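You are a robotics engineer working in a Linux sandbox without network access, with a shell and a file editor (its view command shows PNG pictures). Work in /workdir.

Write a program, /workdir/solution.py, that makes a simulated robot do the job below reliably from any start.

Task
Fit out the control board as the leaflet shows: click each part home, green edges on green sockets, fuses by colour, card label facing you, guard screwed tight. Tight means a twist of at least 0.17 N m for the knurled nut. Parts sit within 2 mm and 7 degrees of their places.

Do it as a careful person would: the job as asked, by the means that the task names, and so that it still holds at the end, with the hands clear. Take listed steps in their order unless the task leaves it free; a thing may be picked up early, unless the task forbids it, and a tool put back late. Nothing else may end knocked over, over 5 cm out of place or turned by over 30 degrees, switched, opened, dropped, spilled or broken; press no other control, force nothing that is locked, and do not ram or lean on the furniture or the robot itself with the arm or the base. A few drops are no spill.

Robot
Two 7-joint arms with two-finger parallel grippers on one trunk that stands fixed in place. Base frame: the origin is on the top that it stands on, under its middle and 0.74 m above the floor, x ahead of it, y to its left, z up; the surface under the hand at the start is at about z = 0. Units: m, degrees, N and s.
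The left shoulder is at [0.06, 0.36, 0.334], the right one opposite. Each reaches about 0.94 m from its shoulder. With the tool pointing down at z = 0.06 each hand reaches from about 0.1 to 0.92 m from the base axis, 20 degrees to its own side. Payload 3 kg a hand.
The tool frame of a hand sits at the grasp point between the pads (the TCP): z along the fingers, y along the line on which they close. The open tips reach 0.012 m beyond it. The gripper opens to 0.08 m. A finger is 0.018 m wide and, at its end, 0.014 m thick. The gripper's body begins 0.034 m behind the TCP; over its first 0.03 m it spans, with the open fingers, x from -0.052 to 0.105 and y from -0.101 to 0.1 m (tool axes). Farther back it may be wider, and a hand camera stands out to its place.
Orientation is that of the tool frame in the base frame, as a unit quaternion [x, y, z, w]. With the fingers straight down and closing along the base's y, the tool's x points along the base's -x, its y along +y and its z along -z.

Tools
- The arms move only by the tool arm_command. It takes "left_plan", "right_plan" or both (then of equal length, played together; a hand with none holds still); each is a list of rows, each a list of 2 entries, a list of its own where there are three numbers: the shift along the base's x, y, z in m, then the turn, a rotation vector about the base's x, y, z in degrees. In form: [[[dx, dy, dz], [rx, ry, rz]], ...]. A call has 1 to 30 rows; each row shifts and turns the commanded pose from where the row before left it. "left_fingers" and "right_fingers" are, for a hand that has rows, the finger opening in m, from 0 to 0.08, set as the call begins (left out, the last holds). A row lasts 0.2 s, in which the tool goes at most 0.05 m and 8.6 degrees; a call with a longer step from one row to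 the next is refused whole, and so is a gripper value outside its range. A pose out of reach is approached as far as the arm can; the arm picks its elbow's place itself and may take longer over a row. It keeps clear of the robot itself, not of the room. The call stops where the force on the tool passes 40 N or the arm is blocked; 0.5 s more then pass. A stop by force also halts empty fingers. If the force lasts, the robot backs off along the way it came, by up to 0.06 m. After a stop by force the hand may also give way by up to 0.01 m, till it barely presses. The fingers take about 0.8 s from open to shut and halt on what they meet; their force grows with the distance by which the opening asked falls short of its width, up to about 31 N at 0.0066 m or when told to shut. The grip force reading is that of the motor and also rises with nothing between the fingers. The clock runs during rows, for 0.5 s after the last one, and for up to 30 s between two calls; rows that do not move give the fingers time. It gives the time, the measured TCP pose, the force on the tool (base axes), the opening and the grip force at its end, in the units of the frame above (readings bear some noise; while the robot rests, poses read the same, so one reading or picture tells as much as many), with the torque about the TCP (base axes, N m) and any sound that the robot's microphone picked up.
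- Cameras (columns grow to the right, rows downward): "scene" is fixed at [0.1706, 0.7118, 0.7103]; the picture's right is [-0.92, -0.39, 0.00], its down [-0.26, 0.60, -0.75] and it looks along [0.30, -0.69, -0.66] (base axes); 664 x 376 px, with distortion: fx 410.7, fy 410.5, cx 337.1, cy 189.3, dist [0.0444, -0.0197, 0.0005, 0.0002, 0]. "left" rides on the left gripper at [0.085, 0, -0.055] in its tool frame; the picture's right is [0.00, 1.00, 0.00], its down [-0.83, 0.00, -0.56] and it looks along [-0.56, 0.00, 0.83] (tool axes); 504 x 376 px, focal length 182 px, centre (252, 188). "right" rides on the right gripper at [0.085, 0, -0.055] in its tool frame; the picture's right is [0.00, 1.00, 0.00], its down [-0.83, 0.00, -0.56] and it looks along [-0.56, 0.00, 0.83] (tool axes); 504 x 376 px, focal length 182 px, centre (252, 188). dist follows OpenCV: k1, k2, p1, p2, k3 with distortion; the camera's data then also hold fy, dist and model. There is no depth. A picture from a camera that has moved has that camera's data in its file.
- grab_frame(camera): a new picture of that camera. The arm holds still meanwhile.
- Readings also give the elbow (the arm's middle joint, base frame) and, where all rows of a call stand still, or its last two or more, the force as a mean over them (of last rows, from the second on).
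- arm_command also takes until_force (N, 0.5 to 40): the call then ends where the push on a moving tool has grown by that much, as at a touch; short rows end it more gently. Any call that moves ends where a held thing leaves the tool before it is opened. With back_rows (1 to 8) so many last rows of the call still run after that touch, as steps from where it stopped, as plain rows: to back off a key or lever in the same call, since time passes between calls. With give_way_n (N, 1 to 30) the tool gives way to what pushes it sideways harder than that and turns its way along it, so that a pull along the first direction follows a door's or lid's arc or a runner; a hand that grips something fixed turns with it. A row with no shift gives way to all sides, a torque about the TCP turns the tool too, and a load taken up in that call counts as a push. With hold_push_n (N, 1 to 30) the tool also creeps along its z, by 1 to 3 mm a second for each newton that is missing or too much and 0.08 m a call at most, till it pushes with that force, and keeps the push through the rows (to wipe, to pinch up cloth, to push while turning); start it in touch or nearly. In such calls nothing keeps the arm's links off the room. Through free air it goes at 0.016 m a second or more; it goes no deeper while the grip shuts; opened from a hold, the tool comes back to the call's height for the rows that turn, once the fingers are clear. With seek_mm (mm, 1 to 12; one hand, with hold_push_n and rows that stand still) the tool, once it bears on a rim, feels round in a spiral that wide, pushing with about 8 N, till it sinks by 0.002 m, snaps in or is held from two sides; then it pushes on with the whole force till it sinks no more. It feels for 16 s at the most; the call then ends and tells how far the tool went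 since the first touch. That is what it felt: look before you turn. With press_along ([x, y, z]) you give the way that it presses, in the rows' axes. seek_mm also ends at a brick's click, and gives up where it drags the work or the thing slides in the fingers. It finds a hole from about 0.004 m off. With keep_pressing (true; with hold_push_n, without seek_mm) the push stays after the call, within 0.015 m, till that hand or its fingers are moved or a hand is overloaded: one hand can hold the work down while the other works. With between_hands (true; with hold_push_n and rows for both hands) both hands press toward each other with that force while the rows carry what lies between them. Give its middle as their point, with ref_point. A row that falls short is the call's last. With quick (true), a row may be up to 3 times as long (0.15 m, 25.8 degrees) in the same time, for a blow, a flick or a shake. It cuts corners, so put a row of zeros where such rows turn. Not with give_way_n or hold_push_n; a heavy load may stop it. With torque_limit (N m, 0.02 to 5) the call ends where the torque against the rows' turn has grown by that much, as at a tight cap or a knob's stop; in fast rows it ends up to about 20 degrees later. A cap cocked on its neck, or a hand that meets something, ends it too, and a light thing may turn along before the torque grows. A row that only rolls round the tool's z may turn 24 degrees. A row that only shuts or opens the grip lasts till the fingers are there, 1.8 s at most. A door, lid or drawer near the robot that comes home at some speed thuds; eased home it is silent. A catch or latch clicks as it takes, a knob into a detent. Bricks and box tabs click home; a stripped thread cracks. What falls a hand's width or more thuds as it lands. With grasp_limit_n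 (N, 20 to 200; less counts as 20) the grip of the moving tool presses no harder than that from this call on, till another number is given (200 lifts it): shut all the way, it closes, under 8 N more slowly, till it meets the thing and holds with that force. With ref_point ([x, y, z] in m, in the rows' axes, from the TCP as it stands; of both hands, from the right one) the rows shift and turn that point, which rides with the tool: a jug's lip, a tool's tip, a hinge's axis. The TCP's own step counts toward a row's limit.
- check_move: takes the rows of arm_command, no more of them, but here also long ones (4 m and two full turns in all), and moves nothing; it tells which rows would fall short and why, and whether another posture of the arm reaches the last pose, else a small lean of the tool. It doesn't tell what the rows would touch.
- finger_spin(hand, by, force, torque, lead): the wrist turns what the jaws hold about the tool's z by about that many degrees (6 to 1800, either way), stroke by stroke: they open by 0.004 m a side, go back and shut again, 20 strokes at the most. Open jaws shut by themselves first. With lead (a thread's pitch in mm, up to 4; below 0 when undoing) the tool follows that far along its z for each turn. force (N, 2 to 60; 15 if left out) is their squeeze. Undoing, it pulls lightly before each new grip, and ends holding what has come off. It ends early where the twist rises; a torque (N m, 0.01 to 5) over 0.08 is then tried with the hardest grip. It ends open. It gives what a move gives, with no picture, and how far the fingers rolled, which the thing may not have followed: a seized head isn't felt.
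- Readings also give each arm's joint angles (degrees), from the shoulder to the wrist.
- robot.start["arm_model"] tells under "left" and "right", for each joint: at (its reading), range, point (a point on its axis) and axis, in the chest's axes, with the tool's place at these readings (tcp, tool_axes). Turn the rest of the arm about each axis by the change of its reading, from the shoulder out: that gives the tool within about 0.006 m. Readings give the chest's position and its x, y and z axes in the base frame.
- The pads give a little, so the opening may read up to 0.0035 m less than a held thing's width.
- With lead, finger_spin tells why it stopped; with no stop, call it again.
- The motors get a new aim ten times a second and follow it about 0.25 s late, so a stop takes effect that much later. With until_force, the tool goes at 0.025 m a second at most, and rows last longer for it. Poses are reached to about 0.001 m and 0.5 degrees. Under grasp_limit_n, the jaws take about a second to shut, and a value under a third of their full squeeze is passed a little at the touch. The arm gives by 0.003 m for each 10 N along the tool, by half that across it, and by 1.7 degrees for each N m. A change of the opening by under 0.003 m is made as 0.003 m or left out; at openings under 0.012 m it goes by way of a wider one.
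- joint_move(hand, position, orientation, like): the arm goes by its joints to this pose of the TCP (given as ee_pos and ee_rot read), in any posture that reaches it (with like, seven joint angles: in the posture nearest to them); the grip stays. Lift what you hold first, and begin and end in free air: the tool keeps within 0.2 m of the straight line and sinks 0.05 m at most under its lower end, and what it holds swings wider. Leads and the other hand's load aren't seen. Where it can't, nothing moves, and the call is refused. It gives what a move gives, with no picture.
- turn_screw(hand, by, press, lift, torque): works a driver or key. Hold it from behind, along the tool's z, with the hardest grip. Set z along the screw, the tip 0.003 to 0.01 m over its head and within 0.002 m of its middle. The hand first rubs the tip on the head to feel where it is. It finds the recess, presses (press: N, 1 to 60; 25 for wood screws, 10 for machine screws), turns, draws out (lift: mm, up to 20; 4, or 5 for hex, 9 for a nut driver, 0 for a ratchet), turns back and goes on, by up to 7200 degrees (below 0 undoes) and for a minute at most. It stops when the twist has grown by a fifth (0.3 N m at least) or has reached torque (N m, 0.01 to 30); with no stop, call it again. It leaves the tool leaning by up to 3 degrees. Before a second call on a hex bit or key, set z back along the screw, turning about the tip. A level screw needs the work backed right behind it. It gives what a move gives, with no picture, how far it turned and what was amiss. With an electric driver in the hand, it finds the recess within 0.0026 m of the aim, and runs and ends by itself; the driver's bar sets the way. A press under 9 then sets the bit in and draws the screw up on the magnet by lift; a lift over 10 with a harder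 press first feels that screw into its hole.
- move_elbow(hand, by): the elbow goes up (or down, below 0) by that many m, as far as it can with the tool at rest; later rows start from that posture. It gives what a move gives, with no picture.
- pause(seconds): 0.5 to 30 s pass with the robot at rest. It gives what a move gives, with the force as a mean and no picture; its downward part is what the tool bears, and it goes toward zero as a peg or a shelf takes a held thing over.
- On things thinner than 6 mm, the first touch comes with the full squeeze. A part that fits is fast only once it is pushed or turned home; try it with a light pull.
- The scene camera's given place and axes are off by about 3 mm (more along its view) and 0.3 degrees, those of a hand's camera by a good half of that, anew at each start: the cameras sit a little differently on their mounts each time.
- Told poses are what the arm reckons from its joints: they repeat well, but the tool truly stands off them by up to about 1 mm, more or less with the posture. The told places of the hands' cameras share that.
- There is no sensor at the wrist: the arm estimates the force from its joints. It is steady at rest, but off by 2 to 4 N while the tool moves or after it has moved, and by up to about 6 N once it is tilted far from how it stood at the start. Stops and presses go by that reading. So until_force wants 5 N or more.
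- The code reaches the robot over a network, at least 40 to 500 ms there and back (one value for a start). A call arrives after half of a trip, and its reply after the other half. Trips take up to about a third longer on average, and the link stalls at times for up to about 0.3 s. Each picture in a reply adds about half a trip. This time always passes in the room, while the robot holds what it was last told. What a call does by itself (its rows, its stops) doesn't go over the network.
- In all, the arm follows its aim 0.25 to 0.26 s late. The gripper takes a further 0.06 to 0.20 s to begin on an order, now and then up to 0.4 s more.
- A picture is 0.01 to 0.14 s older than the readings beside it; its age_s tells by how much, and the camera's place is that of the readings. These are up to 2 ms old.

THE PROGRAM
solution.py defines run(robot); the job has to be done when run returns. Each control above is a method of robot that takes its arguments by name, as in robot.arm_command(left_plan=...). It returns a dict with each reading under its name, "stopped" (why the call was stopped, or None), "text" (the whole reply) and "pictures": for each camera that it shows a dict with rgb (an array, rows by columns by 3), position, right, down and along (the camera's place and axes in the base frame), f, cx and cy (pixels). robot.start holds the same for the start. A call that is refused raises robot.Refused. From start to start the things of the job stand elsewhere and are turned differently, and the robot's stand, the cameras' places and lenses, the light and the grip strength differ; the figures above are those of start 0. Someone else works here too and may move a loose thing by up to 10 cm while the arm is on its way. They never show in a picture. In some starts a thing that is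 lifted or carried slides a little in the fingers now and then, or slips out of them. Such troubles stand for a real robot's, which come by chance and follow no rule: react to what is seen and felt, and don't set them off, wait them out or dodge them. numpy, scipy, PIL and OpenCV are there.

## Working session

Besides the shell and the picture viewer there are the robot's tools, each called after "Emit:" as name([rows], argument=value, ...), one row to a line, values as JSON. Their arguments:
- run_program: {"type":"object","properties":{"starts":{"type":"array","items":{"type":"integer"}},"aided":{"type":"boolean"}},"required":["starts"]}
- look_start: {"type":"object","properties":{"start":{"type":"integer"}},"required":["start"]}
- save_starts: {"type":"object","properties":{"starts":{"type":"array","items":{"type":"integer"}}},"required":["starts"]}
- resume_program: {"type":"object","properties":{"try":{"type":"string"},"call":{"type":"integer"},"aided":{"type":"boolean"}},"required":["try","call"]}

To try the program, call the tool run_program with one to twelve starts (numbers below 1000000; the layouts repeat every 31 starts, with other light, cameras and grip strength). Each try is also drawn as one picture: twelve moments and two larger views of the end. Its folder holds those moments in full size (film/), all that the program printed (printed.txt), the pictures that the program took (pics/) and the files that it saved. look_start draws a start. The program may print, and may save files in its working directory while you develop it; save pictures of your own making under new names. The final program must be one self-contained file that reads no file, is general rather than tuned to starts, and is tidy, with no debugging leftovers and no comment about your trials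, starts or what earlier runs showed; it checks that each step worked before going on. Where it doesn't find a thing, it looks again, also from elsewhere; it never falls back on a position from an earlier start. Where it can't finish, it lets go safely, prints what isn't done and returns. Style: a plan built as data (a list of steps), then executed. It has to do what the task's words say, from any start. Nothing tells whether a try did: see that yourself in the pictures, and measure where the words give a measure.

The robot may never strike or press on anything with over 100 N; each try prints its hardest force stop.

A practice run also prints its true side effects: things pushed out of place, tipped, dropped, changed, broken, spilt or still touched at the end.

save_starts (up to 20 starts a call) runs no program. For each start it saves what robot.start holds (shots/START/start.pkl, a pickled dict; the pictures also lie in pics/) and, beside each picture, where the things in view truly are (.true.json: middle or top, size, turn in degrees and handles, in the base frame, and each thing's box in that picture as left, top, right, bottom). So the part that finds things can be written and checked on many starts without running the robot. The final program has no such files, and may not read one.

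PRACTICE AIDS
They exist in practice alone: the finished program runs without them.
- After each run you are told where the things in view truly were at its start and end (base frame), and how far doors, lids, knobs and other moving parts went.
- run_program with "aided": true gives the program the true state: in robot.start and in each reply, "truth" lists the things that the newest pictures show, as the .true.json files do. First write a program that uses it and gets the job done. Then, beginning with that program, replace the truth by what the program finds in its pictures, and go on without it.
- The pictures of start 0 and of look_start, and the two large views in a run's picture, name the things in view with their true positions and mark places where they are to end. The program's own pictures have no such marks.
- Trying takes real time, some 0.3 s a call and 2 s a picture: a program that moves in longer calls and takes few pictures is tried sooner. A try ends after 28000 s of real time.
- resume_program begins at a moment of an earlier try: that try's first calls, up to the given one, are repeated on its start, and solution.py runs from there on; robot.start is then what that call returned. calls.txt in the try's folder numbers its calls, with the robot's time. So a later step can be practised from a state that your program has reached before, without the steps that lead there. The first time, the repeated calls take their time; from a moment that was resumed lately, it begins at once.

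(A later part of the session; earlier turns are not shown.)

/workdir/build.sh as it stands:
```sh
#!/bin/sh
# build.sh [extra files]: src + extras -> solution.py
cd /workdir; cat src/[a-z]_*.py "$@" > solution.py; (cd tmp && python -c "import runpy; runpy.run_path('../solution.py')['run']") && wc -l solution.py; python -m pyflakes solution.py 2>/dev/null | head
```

Emit:
run_program(starts=[379,372], aided=true)

```text
start 379: the program ran to its end; ended at 1924 s after 1163 calls; force stops 0; side effects: none; picture: runs/055_start379/film.png
truly, at the start (base frame, m): driver guard middle [0.391, -0.214, 0.005], turned 102.0 degrees; stepper driver middle [0.112, 0.073, 0.008], turned -83.0 degrees; stepper driver middle [0.146, 0.133, 0.008], turned -71.0 degrees; stepper driver middle [0.378, 0.17, 0.008], turned 118.0 degrees; stepper driver middle [0.328, 0.347, 0.008], turned -126.0 degrees; stepper driver middle [0.211, 0.454, 0.008], turned 149.0 degrees; fuse middle [0.144, 0.0, 0.002], turned 66.0 degrees; fuse middle [0.314, -0.043, 0.002], turned 163.0 degrees; wireless module middle [0.403, 0.4, 0.007], turned -40.0 degrees; knurled nut middle [0.113, 0.234, 0.007], turned -114.0 degrees; knurled nut middle [0.414, 0.227, 0.007], turned 13.0 degrees; leaflet middle [0.56, 0.101, 0.133], turned -90.0 degrees
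truly, at the end (base frame, m): driver guard middle [0.293, 0.14, 0.051], turned 90.0 degrees; stepper driver middle [0.293, 0.112, 0.029], turned -90.0 degrees; stepper driver middle [0.293, 0.084, 0.029], turned -90.0 degrees; stepper driver middle [0.293, 0.14, 0.029], turned -90.0 degrees; stepper driver middle [0.293, 0.168, 0.029], turned -90.0 degrees; fuse middle [0.235, 0.212, 0.026], turned 90.0 degrees; fuse middle [0.235, 0.178, 0.026], turned 90.0 degrees; wireless module middle [0.235, 0.132, 0.024], turned -90.0 degrees; memory card middle [0.235, 0.078, 0.03], turned -90.0 degrees; knurled nut middle [0.293, 0.225, 0.063], turned -91.0 degrees; knurled nut middle [0.293, 0.055, 0.063], turned -103.0 degrees; new gear middle [0.27, 0.718, 0.072], turned -82.0 degrees; cross brace middle [0.3, -0.705, 0.005], turned -82.0 degrees; sun gear middle [0.3, -0.815, 0.034], turned -80.0 degrees; ring gear middle [0.135, -0.75, 0.008], turned -90.0 degrees; cracked gear middle [0.25, 0.58, 0.012], turned -90.0 degrees
207 driver Y: the stepper driver slipped out of the right hand
271 driver Y: the stepper driver slipped out of the right hand
358 driver Y: the stepper driver slipped out of the left hand
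474 driver X: no stepper driver is found within reach
558 driver X: the stepper driver slipped out of the right hand

start 372: the program ran to its end; ended at 1863 s after 967 calls; force stops 1, the hardest at 40 N; side effects: none; picture: runs/055_start372/film.png
truly, at the start (base frame, m): driver guard middle [0.534, -0.148, 0.005], turned 5.0 degrees; stepper driver middle [0.401, 0.289, 0.008], turned -91.0 degrees; stepper driver middle [0.383, 0.353, 0.008], turned 113.0 degrees; stepper driver middle [0.43, 0.171, 0.008], turned 175.0 degrees; stepper driver middle [0.236, 0.236, 0.008], turned -89.0 degrees; stepper driver middle [0.323, 0.319, 0.008], turned 119.0 degrees; fuse middle [0.355, -0.09, 0.002], turned -111.0 degrees; fuse middle [0.307, -0.068, 0.002], turned -103.0 degrees; wireless module middle [0.442, 0.042, 0.007], turned 81.0 degrees; knurled nut middle [0.344, -0.144, 0.007], turned -158.0 degrees; knurled nut middle [0.417, -0.062, 0.007], turned 137.0 degrees; leaflet middle [0.607, 0.19, 0.133], turned -99.0 degrees; slot rack middle [0.237, -0.12, 0.009], turned -80.0 degrees
truly, at the end (base frame, m): driver guard middle [0.343, 0.091, 0.051], turned 90.0 degrees; stepper driver middle [0.343, 0.146, 0.029], turned -90.0 degrees; stepper driver middle [0.343, 0.118, 0.029], turned -90.0 degrees; stepper driver middle [0.343, 0.09, 0.029], turned -90.0 degrees; fuse middle [0.285, 0.162, 0.026], turned 90.0 degrees; fuse middle [0.285, 0.128, 0.026], turned 90.0 degrees; wireless module middle [0.285, 0.082, 0.023], turned -90.0 degrees; memory card middle [0.285, 0.028, 0.03], turned -90.0 degrees; knurled nut middle [0.343, 0.175, 0.063], turned 174.0 degrees; knurled nut middle [0.343, 0.005, 0.063], turned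 138.0 degrees; clamp knob middle [0.32, 0.668, 0.099], turned -90.0 degrees; gear guard middle [0.32, 0.689, 0.088], turned -90.0 degrees; new gear middle [0.32, 0.668, 0.072], turned -82.0 degrees; ring gear middle [0.185, -0.8, 0.008], turned -90.0 degrees; cross brace middle [0.35, -0.755, 0.005], turned -82.0 degrees; sun gear middle [0.35, -0.865, 0.034], turned -80.0 degrees
246 driver X: no stepper driver is found within reach
406 yellow fuse: the yellow fuse slipped out of the right hand
569 wireless module: the wireless module slipped out of the right hand
```

```bash
cd /workdir && ./build.sh; for r in 379 372; do L=runs/055_start$r/log.txt; grep "run_down \| drag \(left\|right\)\|check_collar" $L | cut -c1-150; grep "limit=0.2" $L | cut -c1-250; grep -B14 "no stepper driver is found" $L | cut -c1-210; done; grep -A22 "run_down " runs/055_start372/log.txt | tail -12 | cut -c1-170; grep -A30 "limit=0.2" runs/055_start372/log.txt | tail -32 | cut -c1-150
```

```text
2354 solution.py
 890 1494.7       check_collar right . .
 901 1514.0    run_down right [292.8 54.1 71.0]y-120 l0,-0 0.0060 240
1035 1739.1       check_collar right . .
1046 1761.3    run_down right [293.5 226.2 71.0]y-105 l0,-0 0.0060 240
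 955 1598.2     . r arm_c 11 limit=0.2 -> [292.4 54.4 71.2]y-126 l-0,0 F [-2.4, 1.7, 0.7] T 0.05 op 0.0242 35.2 q 55 18 5 141 -4 21 -171 stopped in row 2 (right hand): the torque grew by the amount asked 
 961 1603.3     . r arm_c 11 limit=0.2 -> [292.5 54.4 71.0]y-121 l-0,0 F [-1.0, -0.7, 0.1] T 0.0 op 0.0239 35.3 q 55 18 5 141 -4 21 -175 stopped in row 2 (right hand): the torque grew by the amount asked 
1100 1846.7     . r arm_c 11 limit=0.2 -> [292.8 225.6 71.2]y-108 l-0,-0 F [-4.7, -1.3, -1.6] T 0.19 op 0.0242 35.3 q 57 36 11 108 -12 36 -176 stopped in row 2 (right hand): the torque grew by the amount asked 
1106 1852.1     . r arm_c 11 limit=0.2 -> [293.2 225.9 70.6]y-119 l-0,0 F [-3.2, 0.2, 0.9] T 0.09 op 0.0242 35.2 q 59 36 10 108 -10 36 -166 stopped in row 2 (right hand): the torque grew by the amount asked 
 468  819.9    set_on = [292.2 168.1 45.0]y90 l0,0 cpu 1.8
 468  819.9    press right [292.2 168.1 45.0]y90 l0,0
 469  820.9     . r arm_c 2  -> [292.7 167.8 44.7]y90 l0,-0 F [0.6, -1.6, 8.4] T 0.07 op 0.0121 35.0 q 58 33 7 120 -9 27 -18  ['heard: snap']
 470  821.9     . r arm_c 2  -> [292.7 168.0 44.7]y90 l0,-0 F [0.5, -4.5, 13.0] T 0.07 op 0.0121 34.5 q 58 33 7 120 -9 27 -18  
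 471  822.8     . r arm_c 2  -> [292.7 168.3 44.6]y90 l0,-0 F [-0.5, -6.5, 17.2] T 0.05 op 0.0121 35.0 q 58 33 7 120 -9 27 -18  
 472  823.6     . r arm_c 1  -> [292.8 168.3 44.6]y90 l0,-0 F [-0.4, -2.1, 8.1] T 0.07 op 0.0121 35.2 q 58 33 7 120 -9 27 -18  
 472  823.6    press = True cpu 0.0
 472  823.6    leave right driver Y
 473  825.0     . r arm_c 1 fingers=0.0205 -> [292.7 168.3 44.5]y90 l0,-0 F [-0.3, 0.5, -2.8] T 0.06 op 0.0201 0.1 q 58 33 7 120 -9 27 -18  
 474  826.4     . r arm_c 4  -> [291.8 167.1 89.6]y90 l0,0 F [-2.2, 0.3, -2.6] T 0.04 op 0.0201 0.0 q 57 27 9 122 -7 32 -19  
 474  826.4  carry_out = True cpu 436.3
 474  826.4  carry_out driver X .
 474  826.4   fetch driver X
 474  826.4    best_way driver X
 474  826.4   PRINT driver X: no stepper driver is found within reach
 718 1428.7       check_collar left . .
 729 1451.9    run_down left [344.5 5.6 71.0]y-0 l0,-0 0.0060 240
 839 1643.0       check_collar right . .
 850 1667.7    run_down right [343.3 173.6 71.0]y-120 l0,-0 0.0060 240
 783 1553.7     . l arm_c 11 limit=0.2 -> [344.4 4.9 71.2]y-2 l0,-0 F [-1.0, -3.3, -0.5] T -0.12 op 0.0239 39.7 q 38 16 12 145 -11 19 57 stopped in row 2 (left hand): the torque grew by the amount asked 
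 789 1560.9     . l arm_c 11 limit=0.2 -> [344.5 4.7 71.7]y-8 l0,-0 F [-0.8, 0.7, 1.2] T 0.0 op 0.0239 40.2 q 37 16 13 145 -12 19 52 stopped in row 2 (left hand): the torque grew by the amount asked 
 904 1767.8     . r arm_c 11 limit=0.2 -> [342.1 173.4 70.9]y-132 l-0,0 F [-2.0, 1.8, 0.9] T -0.06 op 0.0239 39.9 q 54 33 8 115 -7 33 -161 stopped in row 2 (right hand): the torque grew by the amount asked 
 910 1775.3     . r arm_c 11 limit=0.2 -> [343.5 174.7 71.0]y-153 l0,0 F [-1.1, 2.3, 1.6] T 0.24 op 0.0239 40.0 q 58 33 4 115 -4 33 -142 stopped in row 3 (right hand): the torque grew by the amount asked 
 240  472.3    set_on = [342.8 119.2 44.5]y90 l-1,0 cpu 1.6
 240  472.3    press right [342.8 119.2 44.5]y90 l-1,0
 241  473.6     . r arm_c 2  -> [343.1 119.6 45.2]y90 l-2,0 F [0.0, -1.1, 9.9] T 0.05 op 0.0122 40.3 q 52 31 7 123 -10 28 -23  
 242  474.9     . r arm_c 2  -> [343.1 119.6 45.0]y90 l-2,-0 F [-1.0, -3.3, 14.6] T 0.05 op 0.0122 39.8 q 52 31 7 123 -10 28 -23  
 243  476.1     . r arm_c 2  -> [343.0 119.5 44.2]y90 l-1,-0 F [-1.6, -4.5, 17.0] T 0.04 op 0.0122 39.8 q 52 31 7 124 -10 27 -23  ['heard: snap']
 244  477.2     . r arm_c 1  -> [343.0 119.5 44.2]y90 l-1,-0 F [0.4, -0.9, 7.5] T 0.03 op 0.0122 39.8 q 52 31 7 124 -10 27 -23  
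 244  477.2    press = True cpu 0.0
 244  477.2    leave right driver Y
 245  478.9     . r arm_c 1 fingers=0.0205 -> [343.0 119.4 44.1]y90 l-1,-0 F [-0.6, 1.3, 0.8] T 0.08 op 0.0201 0.0 q 52 31 7 124 -10 27 -23  
 246  480.6     . r arm_c 4  -> [342.2 119.2 91.2]y90 l-1,-0 F [-0.9, 0.5, -1.4] T 0.0 op 0.0201 0.1 q 50 24 9 125 -8 32 -24  
 246  480.6  carry_out = True cpu 40.6
 246  480.6  carry_out driver X .
 246  480.6   fetch driver X
 246  480.6    best_way driver X
 246  480.6   PRINT driver X: no stepper driver is found within reach
 861 1687.5     . r arm_c 1 fingers=0.0 -> [343.4 174.6 75.1]y-121 l0,0 F [-2.2, 1.3, 1.3] T 0.0 op 0.0239 40.1 q 51 33 11 115 -10 34 -171  
 862 1690.7     . r arm_c 11  -> [343.4 174.6 74.6]y-1 l-0,0 F [-2.3, 3.4, 1.6] T 0.09 op 0.0239 39.9 q 97 39 -35 113 35 39 40  
 863 1692.0     . r arm_c 1 fingers=0.0366 -> [343.8 174.1 74.6]y-0 l-0,0 F [0.3, 0.5, 0.2] T 0.12 op 0.0372 0.1 q 96 39 -35 113 35 39 40  
 864 1693.0     . r arm_c 1  -> [343.7 174.0 77.6]y-0 l-0,0 F [0.5, -0.3, -1.0] T -0.02 op 0.0372 0.1 q 96 38 -35 113 34 40 40  
 865 1696.2     . r arm_c 11  -> [343.4 174.6 76.9]y-120 l0,0 F [-1.5, 0.0, -0.2] T 0.01 op 0.0372 0.1 q 52 32 10 115 -10 34 -172  
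 866 1697.3     . r arm_c 1  -> [343.6 173.6 74.9]y-120 l0,0 F [-1.2, 0.5, 0.8] T 0.13 op 0.0372 0.0 q 52 32 10 115 -10 34 -171  
 867 1698.7     . r arm_c 1 fingers=0.0 -> [343.0 174.2 75.2]y-120 l0,0 F [-0.9, 3.5, 0.4] T 0.11 op 0.0239 39.7 q 52 32 10 115 -10 33 -172  
 868 1701.7     . r arm_c 11  -> [343.6 174.6 74.7]y-0 l0,-0 F [1.2, 3.5, -0.7] T 0.11 op 0.0239 39.8 q 96 39 -34 113 34 38 40  
 869 1703.4     . r arm_c 1 fingers=0.0366 -> [343.6 174.6 74.7]y-0 l0,-0 F [-0.8, -0.3, -0.5] T 0.12 op 0.0369 0.0 q 96 39 -34 113 34 38 40  
 870 1704.5     . r arm_c 1  -> [343.4 173.3 77.2]y-0 l0,-0 F [-0.5, 0.5, -1.0] T 0.08 op 0.0369 0.0 q 96 38 -34 113 34 39 40  
 871 1707.5     . r arm_c 11  -> [343.2 173.7 77.1]y-120 l0,-0 F [0.0, 0.4, 0.6] T 0.03 op 0.0369 0.0 q 51 32 11 115 -11 34 -171  
 872 1708.6     . r arm_c 1  -> [343.8 172.8 74.4]y-120 l-0,0 F [-0.5, 0.4, 0.9] T 0.15 op 0.0369 0.0 q 51 33 11 115 -10 34 -171  
 909 1773.8     . r arm_c 1 fingers=0.0 -> [342.8 173.8 70.8]y-120 l0,0 F [-2.8, 1.6, 1.2] T 0.05 op 0.0239 39.7 q 52 33 10 115 -10 33 -171  
 910 1775.3     . r arm_c 11 limit=0.2 -> [343.5 174.7 71.0]y-153 l0,0 F [-1.1, 2.3, 1.6] T 0.24 op 0.0239 40.0 q 58 33 4 115 -4 33 -142 stopped in ro
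 911 1776.8     . r arm_c 1 fingers=0.0366 -> [342.3 174.5 70.8]y-152 l0,0 F [-0.6, -0.4, 0.8] T 0.08 op 0.0369 0.1 q 58 33 5 115 -4 33 -143  
 912 1777.9     . r arm_c 1  -> [342.3 174.4 74.1]y-152 l0,0 F [-1.0, -0.6, -0.7] T -0.04 op 0.0369 0.0 q 57 32 5 115 -4 33 -143  
 913 1779.2     . r arm_c 2  -> [342.2 174.5 73.9]y-120 l0,0 F [-0.7, 0.4, 0.7] T 0.08 op 0.0369 0.1 q 52 33 10 115 -10 33 -172  
 914 1780.2     . r arm_c 1  -> [343.6 173.3 71.1]y-120 l0,0 F [-1.7, -0.3, 1.1] T 0.09 op 0.0369 0.2 q 52 33 10 115 -10 33 -171  
 915 1781.7     . r arm_c 1 fingers=0.0 -> [342.6 173.9 71.3]y-120 l0,0 F [-3.8, 0.5, 0.9] T 0.11 op 0.0239 40.0 q 52 33 10 115 -10 33 -171  
 916 1783.8     . r arm_c 6  -> [343.6 172.7 71.4]y105 l-0,-0 F [-2.6, -2.8, 1.7] T 0.15 op 0.0239 39.7 q 78 34 -16 114 16 34 -53  
 917 1785.1     . r arm_c 1 fingers=0.0366 -> [343.5 173.5 71.2]y105 l0,0 F [-1.1, -0.1, -0.5] T 0.12 op 0.0369 0.0 q 78 34 -16 115 16 34 -54  
 918 1786.2     . r arm_c 1  -> [343.3 173.4 73.9]y105 l0,0 F [-1.1, -0.5, -0.6] T -0.01 op 0.0369 0.0 q 78 33 -16 115 16 34 -53  
 919 1788.3     . r arm_c 6  -> [343.3 173.0 73.6]y-120 l-0,0 F [-0.4, 1.2, -0.5] T 0.06 op 0.0369 0.1 q 52 33 10 115 -9 34 -172  
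 920 1789.3     . r arm_c 1  -> [343.7 173.5 71.6]y-121 l-0,-0 F [-0.7, 0.5, 0.0] T 0.25 op 0.0369 0.1 q 53 33 9 115 -9 33 -171  
 921 1790.8     . r arm_c 1 fingers=0.0 -> [342.8 173.9 71.3]y-121 l0,-0 F [-3.0, 1.6, 0.6] T 0.28 op 0.0239 40.4 q 53 33 9 115 -9 33 -171  
 922 1792.9     . r arm_c 6  -> [343.5 173.8 71.9]y105 l-0,0 F [-2.7, -1.8, 0.6] T 0.24 op 0.0239 39.5 q 78 34 -16 114 16 34 -53  
 923 1794.2     . r arm_c 1 fingers=0.0366 -> [343.5 173.8 71.8]y105 l-0,0 F [-1.5, -1.0, -0.2] T 0.11 op 0.0369 0.1 q 78 34 -16 114 16 34 -53  
 924 1795.3     . r arm_c 1  -> [343.5 173.7 74.3]y105 l-0,0 F [-1.5, -1.5, 0.0] T 0.09 op 0.0369 0.0 q 78 34 -16 114 16 35 -53  
 925 1797.4     . r arm_c 6  -> [343.3 173.7 73.9]y-120 l0,-0 F [-0.5, 1.4, 0.7] T 0.04 op 0.0369 0.1 q 53 32 9 115 -9 33 -172  
 926 1798.5     . r arm_c 1  -> [343.6 174.1 71.8]y-121 l0,-0 F [-0.4, 1.2, 0.6] T 0.07 op 0.0369 0.1 q 53 33 9 115 -9 33 -171  
 927 1799.9     . r arm_c 1 fingers=0.0 -> [343.1 174.6 71.8]y-121 l-0,0 F [-2.2, 2.7, 2.3] T 0.12 op 0.0239 40.3 q 53 33 9 115 -9 33 -172  
 928 1802.0     . r arm_c 6  -> [343.6 173.1 71.8]y105 l-0,-0 F [-2.5, -1.0, 0.6] T 0.17 op 0.0239 39.8 q 79 34 -17 114 16 34 -54  
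 929 1803.3     . r arm_c 1 fingers=0.0366 -> [343.3 174.2 71.7]y105 l-0,-0 F [-1.3, -0.2, -0.3] T 0.03 op 0.0369 0.2 q 79 34 -17 114 16 34 -53  
 930 1804.4     . r arm_c 1  -> [343.2 174.0 74.4]y105 l-0,-0 F [-1.4, -0.5, -1.1] T 0.03 op 0.0369 0.1 q 79 34 -17 114 16 35 -53  
 931 1806.4     . r arm_c 6  -> [343.6 173.7 74.2]y-120 l0,-0 F [-0.9, -0.7, 0.8] T 0.06 op 0.0369 0.0 q 52 32 9 115 -9 33 -172  
 932 1807.5     . r arm_c 1  -> [343.4 173.9 71.5]y-121 l0,0 F [-0.7, 0.3, 1.3] T 0.12 op 0.0369 0.1 q 52 33 10 114 -9 33 -172  
 933 1808.8     . r arm_c 1 fingers=0.0 -> [343.1 174.0 71.2]y-121 l0,0 F [-2.5, 2.4, 0.6] T -0.01 op 0.0239 39.9 q 52 33 10 114 -9 33 -172  
 934 1810.8     . r arm_c 6  -> [343.4 173.5 71.6]y105 l0,0 F [-2.8, 0.6, 1.3] T 0.35 op 0.0239 40.1 q 78 34 -16 115 16 34 -54  
 935 1812.1     . r arm_c 1 fingers=0.0366 -> [343.5 173.4 71.5]y105 l0,0 F [-1.1, 1.9, 0.0] T 0.1 op 0.0369 0.0 q 78 34 -16 115 16 34 -54  
 936 1813.2     . r arm_c 1  -> [343.6 173.3 74.7]y105 l0,0 F [-1.5, 1.8, 0.2] T 0.02 op 0.0369 0.1 q 78 33 -16 115 16 34 -53  
 937 1815.3     . r arm_c 6  -> [343.1 173.5 74.3]y-120 l-0,0 F [-0.7, 1.7, -0.4] T 0.16 op 0.0369 0.1 q 53 32 9 115 -8 34 -172  
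 938 1816.4     . r arm_c 1  -> [343.3 173.7 71.3]y-121 l-0,-0 F [-1.0, 0.3, 0.6] T 0.25 op 0.0369 0.2 q 53 33 8 115 -9 33 -172  
 939 1817.7     . r arm_c 1 fingers=0.0 -> [342.8 174.0 71.2]y-121 l-0,-0 F [-2.7, 0.3, 0.0] T 0.25 op 0.0239 40.4 q 54 33 8 115 -9 33 -172  
 940 1819.8     . r arm_c 6  -> [343.6 173.7 71.3]y105 l-0,0 F [-2.2, -0.1, -1.0] T 0.28 op 0.0239 40.3 q 79 34 -17 114 17 34 -54  
```

Emit:
run_program(starts=[403,404,405,406,407,408,409,410,411,412])

```text
start 403: the program ran to its end; ended at 1460 s after 788 calls; force stops 1, the hardest at 69 N; side effects: none; picture: runs/056_start403/film.png
truly, at the start (base frame, m): driver guard middle [0.534, -0.148, 0.005], turned 5.0 degrees; stepper driver middle [0.401, 0.289, 0.008], turned -91.0 degrees; stepper driver middle [0.383, 0.353, 0.008], turned 113.0 degrees; stepper driver middle [0.43, 0.171, 0.008], turned 175.0 degrees; stepper driver middle [0.236, 0.236, 0.008], turned -89.0 degrees; stepper driver middle [0.323, 0.319, 0.008], turned 119.0 degrees; fuse middle [0.355, -0.09, 0.002], turned -111.0 degrees; fuse middle [0.307, -0.068, 0.002], turned -103.0 degrees; wireless module middle [0.442, 0.042, 0.007], turned 81.0 degrees; memory card middle [0.245, -0.169, 0.021], turned -80.0 degrees; knurled nut middle [0.344, -0.144, 0.007], turned -158.0 degrees; knurled nut middle [0.417, -0.062, 0.007], turned 137.0 degrees; leaflet middle [0.607, 0.19, 0.133], turned -99.0 degrees
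truly, at the end (base frame, m): driver guard middle [0.343, 0.09, 0.051], turned 90.0 degrees; stepper driver middle [0.343, 0.062, 0.029], turned -90.0 degrees; stepper driver middle [0.343, 0.118, 0.029], turned -90.0 degrees; stepper driver middle [0.343, 0.034, 0.029], turned -90.0 degrees; stepper driver middle [0.343, 0.09, 0.029], turned -90.0 degrees; stepper driver middle [0.343, 0.146, 0.029], turned -90.0 degrees; fuse middle [0.285, 0.162, 0.026], turned 90.0 degrees; fuse middle [0.285, 0.128, 0.026], turned 90.0 degrees; wireless module middle [0.285, 0.082, 0.024], turned -91.0 degrees; memory card middle [0.285, 0.028, 0.03], turned -90.0 degrees; knurled nut middle [0.343, 0.175, 0.063], turned 107.0 degrees; knurled nut middle [0.343, 0.005, 0.063], turned 138.0 degrees; clamp knob middle [0.32, 0.668, 0.099], turned -90.0 degrees; gear guard middle [0.32, 0.689, 0.088], turned -90.0 degrees; new gear middle [0.32, 0.668, 0.072], turned -82.0 degrees; ring gear middle [0.185, -0.8, 0.008], turned -90.0 degrees

start 404: the program ran to its end; ended at 1655 s after 872 calls; force stops 2, the hardest at 45 N; side effects: none; picture: runs/056_start404/film.png
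truly, at the start (base frame, m): driver guard middle [0.407, -0.123, 0.005], turned -94.0 degrees; stepper driver middle [0.452, 0.224, 0.008], turned -50.0 degrees; stepper driver middle [0.206, 0.206, 0.008], turned 50.0 degrees; stepper driver middle [0.4, 0.266, 0.008], turned 110.0 degrees; stepper driver middle [0.32, 0.337, 0.008], turned 133.0 degrees; stepper driver middle [0.18, 0.119, 0.008], turned -61.0 degrees; fuse middle [0.247, -0.049, 0.002], turned 7.0 degrees; fuse middle [0.311, -0.134, 0.002], turned -124.0 degrees; wireless module middle [0.161, 0.255, 0.007], turned 9.0 degrees; memory card middle [0.126, -0.063, 0.021], turned -92.0 degrees; knurled nut middle [0.433, 0.11, 0.007], turned -69.0 degrees; knurled nut middle [0.179, 0.072, 0.007], turned 102.0 degrees; leaflet middle [0.595, 0.065, 0.133], turned -87.0 degrees; cracked gear middle [0.3, 0.58, 0.012], turned -90.0 degrees
truly, at the end (base frame, m): driver guard middle [0.344, 0.14, 0.051], turned -90.0 degrees; stepper driver middle [0.343, 0.196, 0.029], turned -90.0 degrees; stepper driver middle [0.343, 0.14, 0.029], turned -90.0 degrees; stepper driver middle [0.343, 0.168, 0.029], turned -90.0 degrees; stepper driver middle [0.343, 0.112, 0.029], turned -90.0 degrees; stepper driver middle [0.343, 0.084, 0.029], turned -90.0 degrees; fuse middle [0.285, 0.212, 0.026], turned 90.0 degrees; fuse middle [0.285, 0.178, 0.026], turned 90.0 degrees; wireless module middle [0.285, 0.132, 0.023], turned -90.0 degrees; memory card middle [0.285, 0.078, 0.03], turned -90.0 degrees; knurled nut middle [0.343, 0.225, 0.063], turned -179.0 degrees; knurled nut middle [0.343, 0.055, 0.063], turned -64.0 degrees; new gear middle [0.32, 0.718, 0.072], turned -82.0 degrees; ring gear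 middle [0.185, -0.75, 0.008], turned -90.0 degrees; cross brace middle [0.35, -0.705, 0.005], turned -82.0 degrees; sun gear middle [0.35, -0.815, 0.034], turned -80.0 degrees
driver Y: the stepper driver is no longer where it was

start 405: the program ran to its end; ended at 1624 s after 935 calls; force stops 1, the hardest at 40 N; side effects: none; picture: runs/056_start405/film.png
truly, at the start (base frame, m): driver guard middle [0.509, -0.313, 0.005], turned -173.0 degrees; stepper driver middle [0.248, 0.232, 0.008], turned -112.0 degrees; stepper driver middle [0.13, -0.122, 0.008], turned -101.0 degrees; stepper driver middle [0.238, 0.29, 0.008], turned 33.0 degrees; stepper driver middle [0.458, 0.268, 0.008], turned 16.0 degrees; stepper driver middle [0.149, 0.214, 0.008], turned -139.0 degrees; fuse middle [0.368, -0.259, 0.002], turned -117.0 degrees; fuse middle [0.323, -0.207, 0.002], turned 125.0 degrees; wireless module middle [0.427, 0.214, 0.007], turned 22.0 degrees; memory card middle [0.276, -0.321, 0.021], turned -89.0 degrees; knurled nut middle [0.05, -0.167, 0.007], turned -49.0 degrees; knurled nut middle [0.226, -0.175, 0.007], turned 178.0 degrees; leaflet middle [0.639, 0.06, 0.133], turned -99.0 degrees; slot rack middle [0.276, -0.271, 0.009], turned -89.0 degrees
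truly, at the end (base frame, m): driver guard middle [0.343, -0.01, 0.051], turned -90.0 degrees; stepper driver middle [0.343, -0.038, 0.029], turned -90.0 degrees; stepper driver middle [0.343, -0.01, 0.029], turned -90.0 degrees; stepper driver middle [0.343, 0.046, 0.029], turned -90.0 degrees; stepper driver middle [0.343, -0.066, 0.029], turned -90.0 degrees; stepper driver middle [0.343, 0.018, 0.029], turned -90.0 degrees; fuse middle [0.285, 0.062, 0.027], turned 90.0 degrees; fuse middle [0.285, 0.028, 0.026], turned 90.0 degrees; wireless module middle [0.285, -0.018, 0.023], turned -90.0 degrees; memory card middle [0.285, -0.072, 0.03], turned -90.0 degrees; knurled nut middle [0.343, 0.075, 0.063], turned -105.0 degrees; knurled nut middle [0.343, -0.095, 0.063], turned -104.0 degrees; clamp knob middle [0.32, 0.568, 0.099], turned -90.0 degrees; gear guard middle [0.32, 0.589, 0.088], turned -90.0 degrees; new gear middle [0.32, 0.568, 0.072], turned -82.0 degrees; scrap tray middle [0.33, 0.78, 0.014], turned -90.0 degrees
driver Z: the right hand did not get hold of the stepper driver

start 406: the program ran to its end; ended at 2789 s after 1483 calls; force stops 3, the hardest at 106 N; side effects: none; picture: runs/056_start406/film.png
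truly, at the start (base frame, m): driver guard middle [0.361, -0.188, 0.005], turned -92.0 degrees; stepper driver middle [0.153, 0.245, 0.008], turned -171.0 degrees; stepper driver middle [0.326, 0.292, 0.008], turned 125.0 degrees; stepper driver middle [0.262, 0.272, 0.008], turned 98.0 degrees; stepper driver middle [0.217, 0.072, 0.008], turned 180.0 degrees; stepper driver middle [0.443, -0.082, 0.008], turned -120.0 degrees; fuse middle [0.292, -0.213, 0.002], turned 150.0 degrees; fuse middle [0.151, 0.025, 0.002], turned -131.0 degrees; wireless module middle [0.183, 0.157, 0.007], turned -81.0 degrees; memory card middle [0.231, -0.263, 0.021], turned -91.0 degrees; knurled nut middle [0.458, 0.082, 0.007], turned 129.0 degrees; knurled nut middle [0.236, -0.102, 0.007], turned 94.0 degrees; leaflet middle [0.629, -0.02, 0.133], turned -85.0 degrees; slot rack middle [0.232, -0.213, 0.009], turned -91.0 degrees
truly, at the end (base frame, m): driver guard middle [0.343, 0.04, 0.051], turned -90.0 degrees; stepper driver middle [0.343, 0.096, 0.029], turned -90.0 degrees; stepper driver middle [0.343, 0.012, 0.029], turned -90.0 degrees; stepper driver middle [0.343, 0.068, 0.029], turned -90.0 degrees; stepper driver middle [0.343, 0.04, 0.029], turned -90.0 degrees; fuse middle [0.285, 0.112, 0.026], turned 90.0 degrees; fuse middle [0.285, 0.078, 0.026], turned -90.0 degrees; wireless module middle [0.285, 0.032, 0.023], turned -90.0 degrees; knurled nut middle [0.343, 0.125, 0.063], turned -54.0 degrees; knurled nut middle [0.343, -0.045, 0.063], turned 85.0 degrees; clamp knob middle [0.32, 0.618, 0.099], turned -90.0 degrees; gear guard middle [0.32, 0.639, 0.088], turned -90.0 degrees; new gear middle [0.32, 0.618, 0.072], turned -82.0 degrees; ring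 gear middle [0.185, -0.85, 0.008], turned -90.0 degrees; scrap tray middle [0.33, 0.83, 0.014], turned -90.0 degrees; cross brace middle [0.35, -0.805, 0.005], turned -82.0 degrees
driver Z: the stepper driver slipped out of the right hand
yellow fuse: the yellow fuse slipped out of the right hand
yellow fuse: no yellow fuse is found within reach
yellow fuse: no yellow fuse is found within reach
yellow fuse: no yellow fuse is found within reach
yellow fuse: no yellow fuse is found within reach
yellow fuse: no yellow fuse is found within reach
yellow fuse: no yellow fuse is found within reach
yellow fuse: the right hand did not get hold of the yellow fuse
yellow fuse: the left hand did not get hold of the yellow fuse
yellow fuse: the yellow fuse is no longer where it was

start 407: the program ran to its end; ended at 649 s after 319 calls; force stops 1, the hardest at 40 N; side effects: cb driver4 is still touched; picture: runs/056_start407/film.png
truly, at the start (base frame, m): driver guard middle [0.334, -0.113, 0.005], turned -102.0 degrees; stepper driver middle [0.091, 0.207, 0.008], turned -164.0 degrees; stepper driver middle [0.205, 0.29, 0.008], turned -175.0 degrees; stepper driver middle [0.36, 0.291, 0.008], turned -37.0 degrees; stepper driver middle [0.173, 0.237, 0.008], turned 149.0 degrees; stepper driver middle [0.096, 0.058, 0.008], turned 65.0 degrees; fuse middle [0.098, -0.074, 0.007], turned 97.0 degrees; fuse middle [0.223, -0.072, 0.002], turned 7.0 degrees; wireless module middle [0.255, 0.368, 0.007], turned 33.0 degrees; memory card middle [0.077, -0.153, 0.021], turned -101.0 degrees; knurled nut middle [0.071, 0.115, 0.007], turned -1.0 degrees; knurled nut middle [0.37, 0.123, 0.007], turned 177.0 degrees; leaflet middle [0.526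, 0.19, 0.133], turned -90.0 degrees
truly, at the end (base frame, m): driver guard middle [0.334, -0.113, 0.005], turned -102.0 degrees; stepper driver middle [0.091, 0.207, 0.008], turned -164.0 degrees; stepper driver middle [0.243, 0.062, 0.029], turned -90.0 degrees; stepper driver middle [0.243, 0.034, 0.029], turned -90.0 degrees; stepper driver middle [0.243, 0.09, 0.029], turned -90.0 degrees; stepper driver middle [0.264, -0.695, 0.069], turned -52.0 degrees; fuse middle [0.098, -0.074, 0.007], turned 97.0 degrees; fuse middle [0.223, -0.072, 0.002], turned 7.0 degrees; wireless module middle [0.255, 0.368, 0.007], turned 33.0 degrees; memory card middle [0.077, -0.153, 0.021], turned -101.0 degrees; knurled nut middle [0.071, 0.115, 0.007], turned -1.0 degrees; knurled nut middle [0.37, 0.123, 0.007], turned 177.0 degrees; cross brace middle [0.249, -0.755, 0.005], turned -81.0 degrees; sun gear middle [0.25, -0.865, 0.034], turned -80.0 degrees; ring gear middle [0.085, -0.8, 0.008], turned -90.0 degrees; gear guard middle [0.22, 0.689, 0.088], turned -90.0 degrees
driver E0: the stepper driver is no longer where it was
driver Y: the stepper driver is no longer where it was
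the right hand has set its load down where it was
driver Y: the right hand does not get to [ 0.24 -0.71  0.33]
driver Y: the right hand does not get to [ 0.24 -0.71  0.33]
driver Y: the right hand does not get to [ 0.24 -0.71  0.33]
driver Y: the right hand does not get to [ 0.24 -0.71  0.33]
driver Y: the right hand does not get to [ 0.24 -0.71  0.33]
driver Y: the right hand does not get to [ 0.24 -0.71  0.33]
driver Y: the right hand does not get to [ 0.24 -0.71  0.33]
driver Y: the right hand does not get to [ 0.24 -0.71  0.33]
driver Y: the right hand does not get to [ 0.24 -0.71  0.33]
driver Y: the right hand does not get to [ 0.24 -0.71  0.33]
driver Y: the right hand does not get to [ 0.24 -0.71  0.33]
Not done: driver Y, driver X, blue fuse, yellow fuse, wireless module, memory card, guard, right nut, left nut

start 408: the program ran to its end; ended at 1675 s after 929 calls; force stops 0; side effects: none; picture: runs/056_start408/film.png
truly, at the start (base frame, m): driver guard middle [0.335, -0.412, 0.005], turned 172.0 degrees; stepper driver middle [0.2, 0.274, 0.008], turned -22.0 degrees; stepper driver middle [0.052, 0.081, 0.008], turned -120.0 degrees; stepper driver middle [0.206, 0.004, 0.008], turned 125.0 degrees; stepper driver middle [0.2, 0.114, 0.008], turned -108.0 degrees; stepper driver middle [0.166, -0.058, 0.008], turned -134.0 degrees; fuse middle [0.238, -0.179, 0.002], turned 102.0 degrees; fuse middle [0.317, -0.144, 0.003], turned -10.0 degrees; wireless module middle [0.136, 0.244, 0.007], turned 69.0 degrees; memory card middle [0.152, -0.241, 0.021], turned -100.0 degrees; knurled nut middle [0.303, -0.265, 0.007], turned -55.0 degrees; knurled nut middle [0.423, -0.122, 0.007], turned -165.0 degrees; leaflet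 middle [0.581, -0.027, 0.133], turned -92.0 degrees
truly, at the end (base frame, m): driver guard middle [0.335, -0.412, 0.005], turned 172.0 degrees; stepper driver middle [0.343, 0.018, 0.029], turned -90.0 degrees; stepper driver middle [0.343, 0.046, 0.029], turned -90.0 degrees; stepper driver middle [0.343, -0.066, 0.029], turned -90.0 degrees; stepper driver middle [0.343, -0.038, 0.029], turned -90.0 degrees; stepper driver middle [0.343, -0.01, 0.029], turned -90.0 degrees; fuse middle [0.367, 0.004, 0.016], turned 8.0 degrees; fuse middle [0.317, -0.144, 0.003], turned -10.0 degrees; wireless module middle [0.136, 0.244, 0.007], turned 69.0 degrees; memory card middle [0.152, -0.241, 0.021], turned -100.0 degrees; knurled nut middle [0.303, -0.265, 0.007], turned -55.0 degrees; knurled nut middle [0.423, -0.122, 0.007], turned -165.0 degrees; clamp knob middle [0.32, 0.568, 0.099], turned -90.0 degrees; gear guard middle [0.32, 0.589, 0.088], turned -90.0 degrees; new gear middle [0.32, 0.568, 0.072], turned -82.0 degrees; scrap tray middle [0.33, 0.78, 0.014], turned -90.0 degrees
driver X: the stepper driver is no longer where it was
blue fuse: the blue fuse slipped out of the left hand
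blue fuse: no blue fuse is found within reach
blue fuse: no blue fuse is found within reach
blue fuse: no blue fuse is found within reach
blue fuse: no blue fuse is found within reach
blue fuse: no blue fuse is found within reach
blue fuse: no blue fuse is found within reach
blue fuse: no blue fuse is found within reach
blue fuse: no blue fuse is found within reach
blue fuse: no blue fuse is found within reach
blue fuse: no blue fuse is found within reach
blue fuse: no blue fuse is found within reach
Not done: blue fuse, yellow fuse, wireless module, memory card, guard, right nut, left nut

start 409: the program ran to its end; ended at 1812 s after 896 calls; force stops 0; side effects: none; picture: runs/056_start409/film.png
truly, at the start (base frame, m): driver guard middle [0.323, -0.165, 0.005], turned -15.0 degrees; stepper driver middle [0.368, 0.432, 0.008], turned 96.0 degrees; stepper driver middle [0.238, 0.499, 0.008], turned -55.0 degrees; stepper driver middle [0.304, -0.001, 0.008], turned -148.0 degrees; stepper driver middle [0.42, 0.448, 0.008], turned -74.0 degrees; fuse middle [0.434, 0.052, 0.002], turned -16.0 degrees; fuse middle [0.366, 0.034, 0.002], turned -82.0 degrees; wireless module middle [0.393, 0.326, 0.007], turned 75.0 degrees; knurled nut middle [0.42, 0.256, 0.007], turned 126.0 degrees; knurled nut middle [0.334, -0.083, 0.007], turned 69.0 degrees; leaflet middle [0.601, 0.2, 0.133], turned -88.0 degrees
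truly, at the end (base frame, m): driver guard middle [0.343, 0.191, 0.051], turned -90.0 degrees; stepper driver middle [0.343, 0.19, 0.029], turned -90.0 degrees; stepper driver middle [0.343, 0.218, 0.029], turned -90.0 degrees; stepper driver middle [0.343, 0.134, 0.029], turned -90.0 degrees; stepper driver middle [0.343, 0.162, 0.029], turned -90.0 degrees; stepper driver middle [0.343, 0.246, 0.029], turned -90.0 degrees; fuse middle [0.285, 0.262, 0.026], turned 90.0 degrees; fuse middle [0.285, 0.228, 0.026], turned 90.0 degrees; wireless module middle [0.285, 0.182, 0.023], turned -90.0 degrees; memory card middle [0.285, 0.128, 0.03], turned -90.0 degrees; knurled nut middle [0.343, 0.275, 0.063], turned 143.0 degrees; knurled nut middle [0.343, 0.105, 0.063], turned -139.0 degrees; ring gear middle [0.185, -0.7, 0.008], turned -90.0 degrees; sun gear middle [0.35, -0.765, 0.034], turned -80.0 degrees; cracked gear middle [0.3, 0.63, 0.012], turned -90.0 degrees; cross brace middle [0.35, -0.655, 0.005], turned -82.0 degrees
blue fuse: the blue fuse slipped out of the left hand

start 410: the program ran to its end; ended at 1570 s after 901 calls; force stops 2, the hardest at 40 N; side effects: none; picture: runs/056_start410/film.png
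truly, at the start (base frame, m): driver guard middle [0.391, -0.214, 0.005], turned 102.0 degrees; stepper driver middle [0.112, 0.073, 0.008], turned -83.0 degrees; stepper driver middle [0.146, 0.133, 0.008], turned -71.0 degrees; stepper driver middle [0.378, 0.17, 0.008], turned 118.0 degrees; stepper driver middle [0.328, 0.347, 0.008], turned -126.0 degrees; stepper driver middle [0.211, 0.454, 0.008], turned 149.0 degrees; fuse middle [0.144, 0.0, 0.002], turned 66.0 degrees; fuse middle [0.314, -0.043, 0.002], turned 163.0 degrees; wireless module middle [0.403, 0.4, 0.007], turned -40.0 degrees; memory card middle [0.231, -0.185, 0.021], turned -86.0 degrees; knurled nut middle [0.113, 0.234, 0.007], turned -114.0 degrees; knurled nut middle [0.414, 0.227, 0.007], turned 13.0 degrees; leaflet middle [0.56, 0.101, 0.133], turned -90.0 degrees; slot rack middle [0.227, -0.135, 0.009], turned -86.0 degrees
truly, at the end (base frame, m): driver guard middle [0.293, 0.14, 0.051], turned 90.0 degrees; stepper driver middle [0.293, 0.168, 0.029], turned -90.0 degrees; stepper driver middle [0.293, 0.112, 0.029], turned -90.0 degrees; stepper driver middle [0.293, 0.084, 0.029], turned -90.0 degrees; stepper driver middle [0.293, 0.14, 0.029], turned -90.0 degrees; stepper driver middle [0.293, 0.196, 0.029], turned -90.0 degrees; fuse middle [0.235, 0.212, 0.026], turned 90.0 degrees; fuse middle [0.235, 0.178, 0.026], turned 90.0 degrees; wireless module middle [0.235, 0.132, 0.023], turned -89.0 degrees; memory card middle [0.235, 0.078, 0.03], turned -90.0 degrees; knurled nut middle [0.293, 0.225, 0.063], turned -20.0 degrees; knurled nut middle [0.293, 0.055, 0.063], turned -68.0 degrees; clamp knob middle [0.27, 0.718, 0.099], turned -90.0 degrees; gear guard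 middle [0.27, 0.739, 0.088], turned -90.0 degrees; new gear middle [0.27, 0.718, 0.072], turned -82.0 degrees; cross brace middle [0.3, -0.705, 0.005], turned -82.0 degrees

start 411: the program ran to its end; ended at 1539 s after 902 calls; force stops 1, the hardest at 49 N; side effects: none; picture: runs/056_start411/film.png
truly, at the start (base frame, m): driver guard middle [0.388, -0.133, 0.005], turned -80.0 degrees; stepper driver middle [0.438, 0.277, 0.008], turned -25.0 degrees; stepper driver middle [0.449, 0.113, 0.008], turned -8.0 degrees; stepper driver middle [0.166, 0.26, 0.008], turned 109.0 degrees; stepper driver middle [0.275, 0.278, 0.008], turned 18.0 degrees; stepper driver middle [0.191, 0.147, 0.008], turned 122.0 degrees; fuse middle [0.205, -0.024, 0.002], turned 133.0 degrees; fuse middle [0.134, 0.014, 0.002], turned 79.0 degrees; wireless module middle [0.197, 0.069, 0.007], turned -150.0 degrees; memory card middle [0.262, -0.244, 0.021], turned -80.0 degrees; knurled nut middle [0.125, 0.171, 0.007], turned 123.0 degrees; knurled nut middle [0.482, 0.054, 0.007], turned -55.0 degrees; leaflet middle [0.635, 0.094, 0.133], turned -87.0 degrees
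truly, at the end (base frame, m): driver guard middle [0.343, 0.09, 0.051], turned -90.0 degrees; stepper driver middle [0.343, 0.034, 0.029], turned -90.0 degrees; stepper driver middle [0.343, 0.062, 0.029], turned -90.0 degrees; stepper driver middle [0.343, 0.146, 0.029], turned -90.0 degrees; stepper driver middle [0.343, 0.09, 0.029], turned -90.0 degrees; stepper driver middle [0.343, 0.118, 0.029], turned -90.0 degrees; fuse middle [0.285, 0.162, 0.026], turned 90.0 degrees; fuse middle [0.285, 0.128, 0.026], turned 90.0 degrees; wireless module middle [0.285, 0.082, 0.024], turned -90.0 degrees; memory card middle [0.285, 0.028, 0.03], turned -90.0 degrees; knurled nut middle [0.343, 0.175, 0.063], turned -101.0 degrees; knurled nut middle [0.343, 0.005, 0.063], turned 112.0 degrees; clamp knob middle [0.32, 0.668, 0.099], turned -90.0 degrees; gear guard middle [0.32, 0.689, 0.088], turned -90.0 degrees; new gear middle [0.32, 0.668, 0.072], turned -82.0 degrees; ring gear middle [0.185, -0.8, 0.008], turned -90.0 degrees
right nut: the right hand did not get hold of the knurled nut

start 412: the program ran to its end; ended at 1316 s after 828 calls; force stops 3, the hardest at 40 N; side effects: none; picture: runs/056_start412/film.png
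truly, at the start (base frame, m): driver guard middle [0.369, -0.15, 0.005], turned -79.0 degrees; stepper driver middle [0.46, 0.122, 0.008], turned -17.0 degrees; stepper driver middle [0.187, 0.165, 0.008], turned -146.0 degrees; stepper driver middle [0.451, 0.017, 0.008], turned 105.0 degrees; stepper driver middle [0.319, 0.408, 0.008], turned 125.0 degrees; stepper driver middle [0.174, 0.239, 0.008], turned -86.0 degrees; fuse middle [0.17, -0.14, 0.002], turned -17.0 degrees; fuse middle [0.181, 0.064, 0.002], turned -2.0 degrees; wireless module middle [0.489, 0.304, 0.007], turned 180.0 degrees; knurled nut middle [0.194, -0.002, 0.007], turned 59.0 degrees; knurled nut middle [0.092, -0.002, 0.007], turned -164.0 degrees; leaflet middle [0.626, 0.091, 0.133], turned -87.0 degrees
truly, at the end (base frame, m): driver guard middle [0.343, 0.09, 0.051], turned -90.0 degrees; stepper driver middle [0.343, 0.034, 0.029], turned -90.0 degrees; stepper driver middle [0.343, 0.062, 0.029], turned -90.0 degrees; stepper driver middle [0.343, 0.146, 0.029], turned -90.0 degrees; stepper driver middle [0.343, 0.118, 0.029], turned -90.0 degrees; stepper driver middle [0.343, 0.09, 0.029], turned -90.0 degrees; fuse middle [0.285, 0.162, 0.026], turned 90.0 degrees; fuse middle [0.285, 0.128, 0.026], turned 90.0 degrees; wireless module middle [0.285, 0.082, 0.024], turned -90.0 degrees; knurled nut middle [0.343, 0.005, 0.063], turned -73.0 degrees; knurled nut middle [0.343, 0.175, 0.063], turned -56.0 degrees; clamp knob middle [0.32, 0.668, 0.099], turned -90.0 degrees; gear guard middle [0.32, 0.689, 0.088], turned -90.0 degrees; new gear middle [0.32, 0.668, 0.072], turned -82.0 degrees; ring gear middle [0.185, -0.8, 0.008], turned -90.0 degrees; cross brace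 middle [0.35, -0.755, 0.005], turned -82.0 degrees
```

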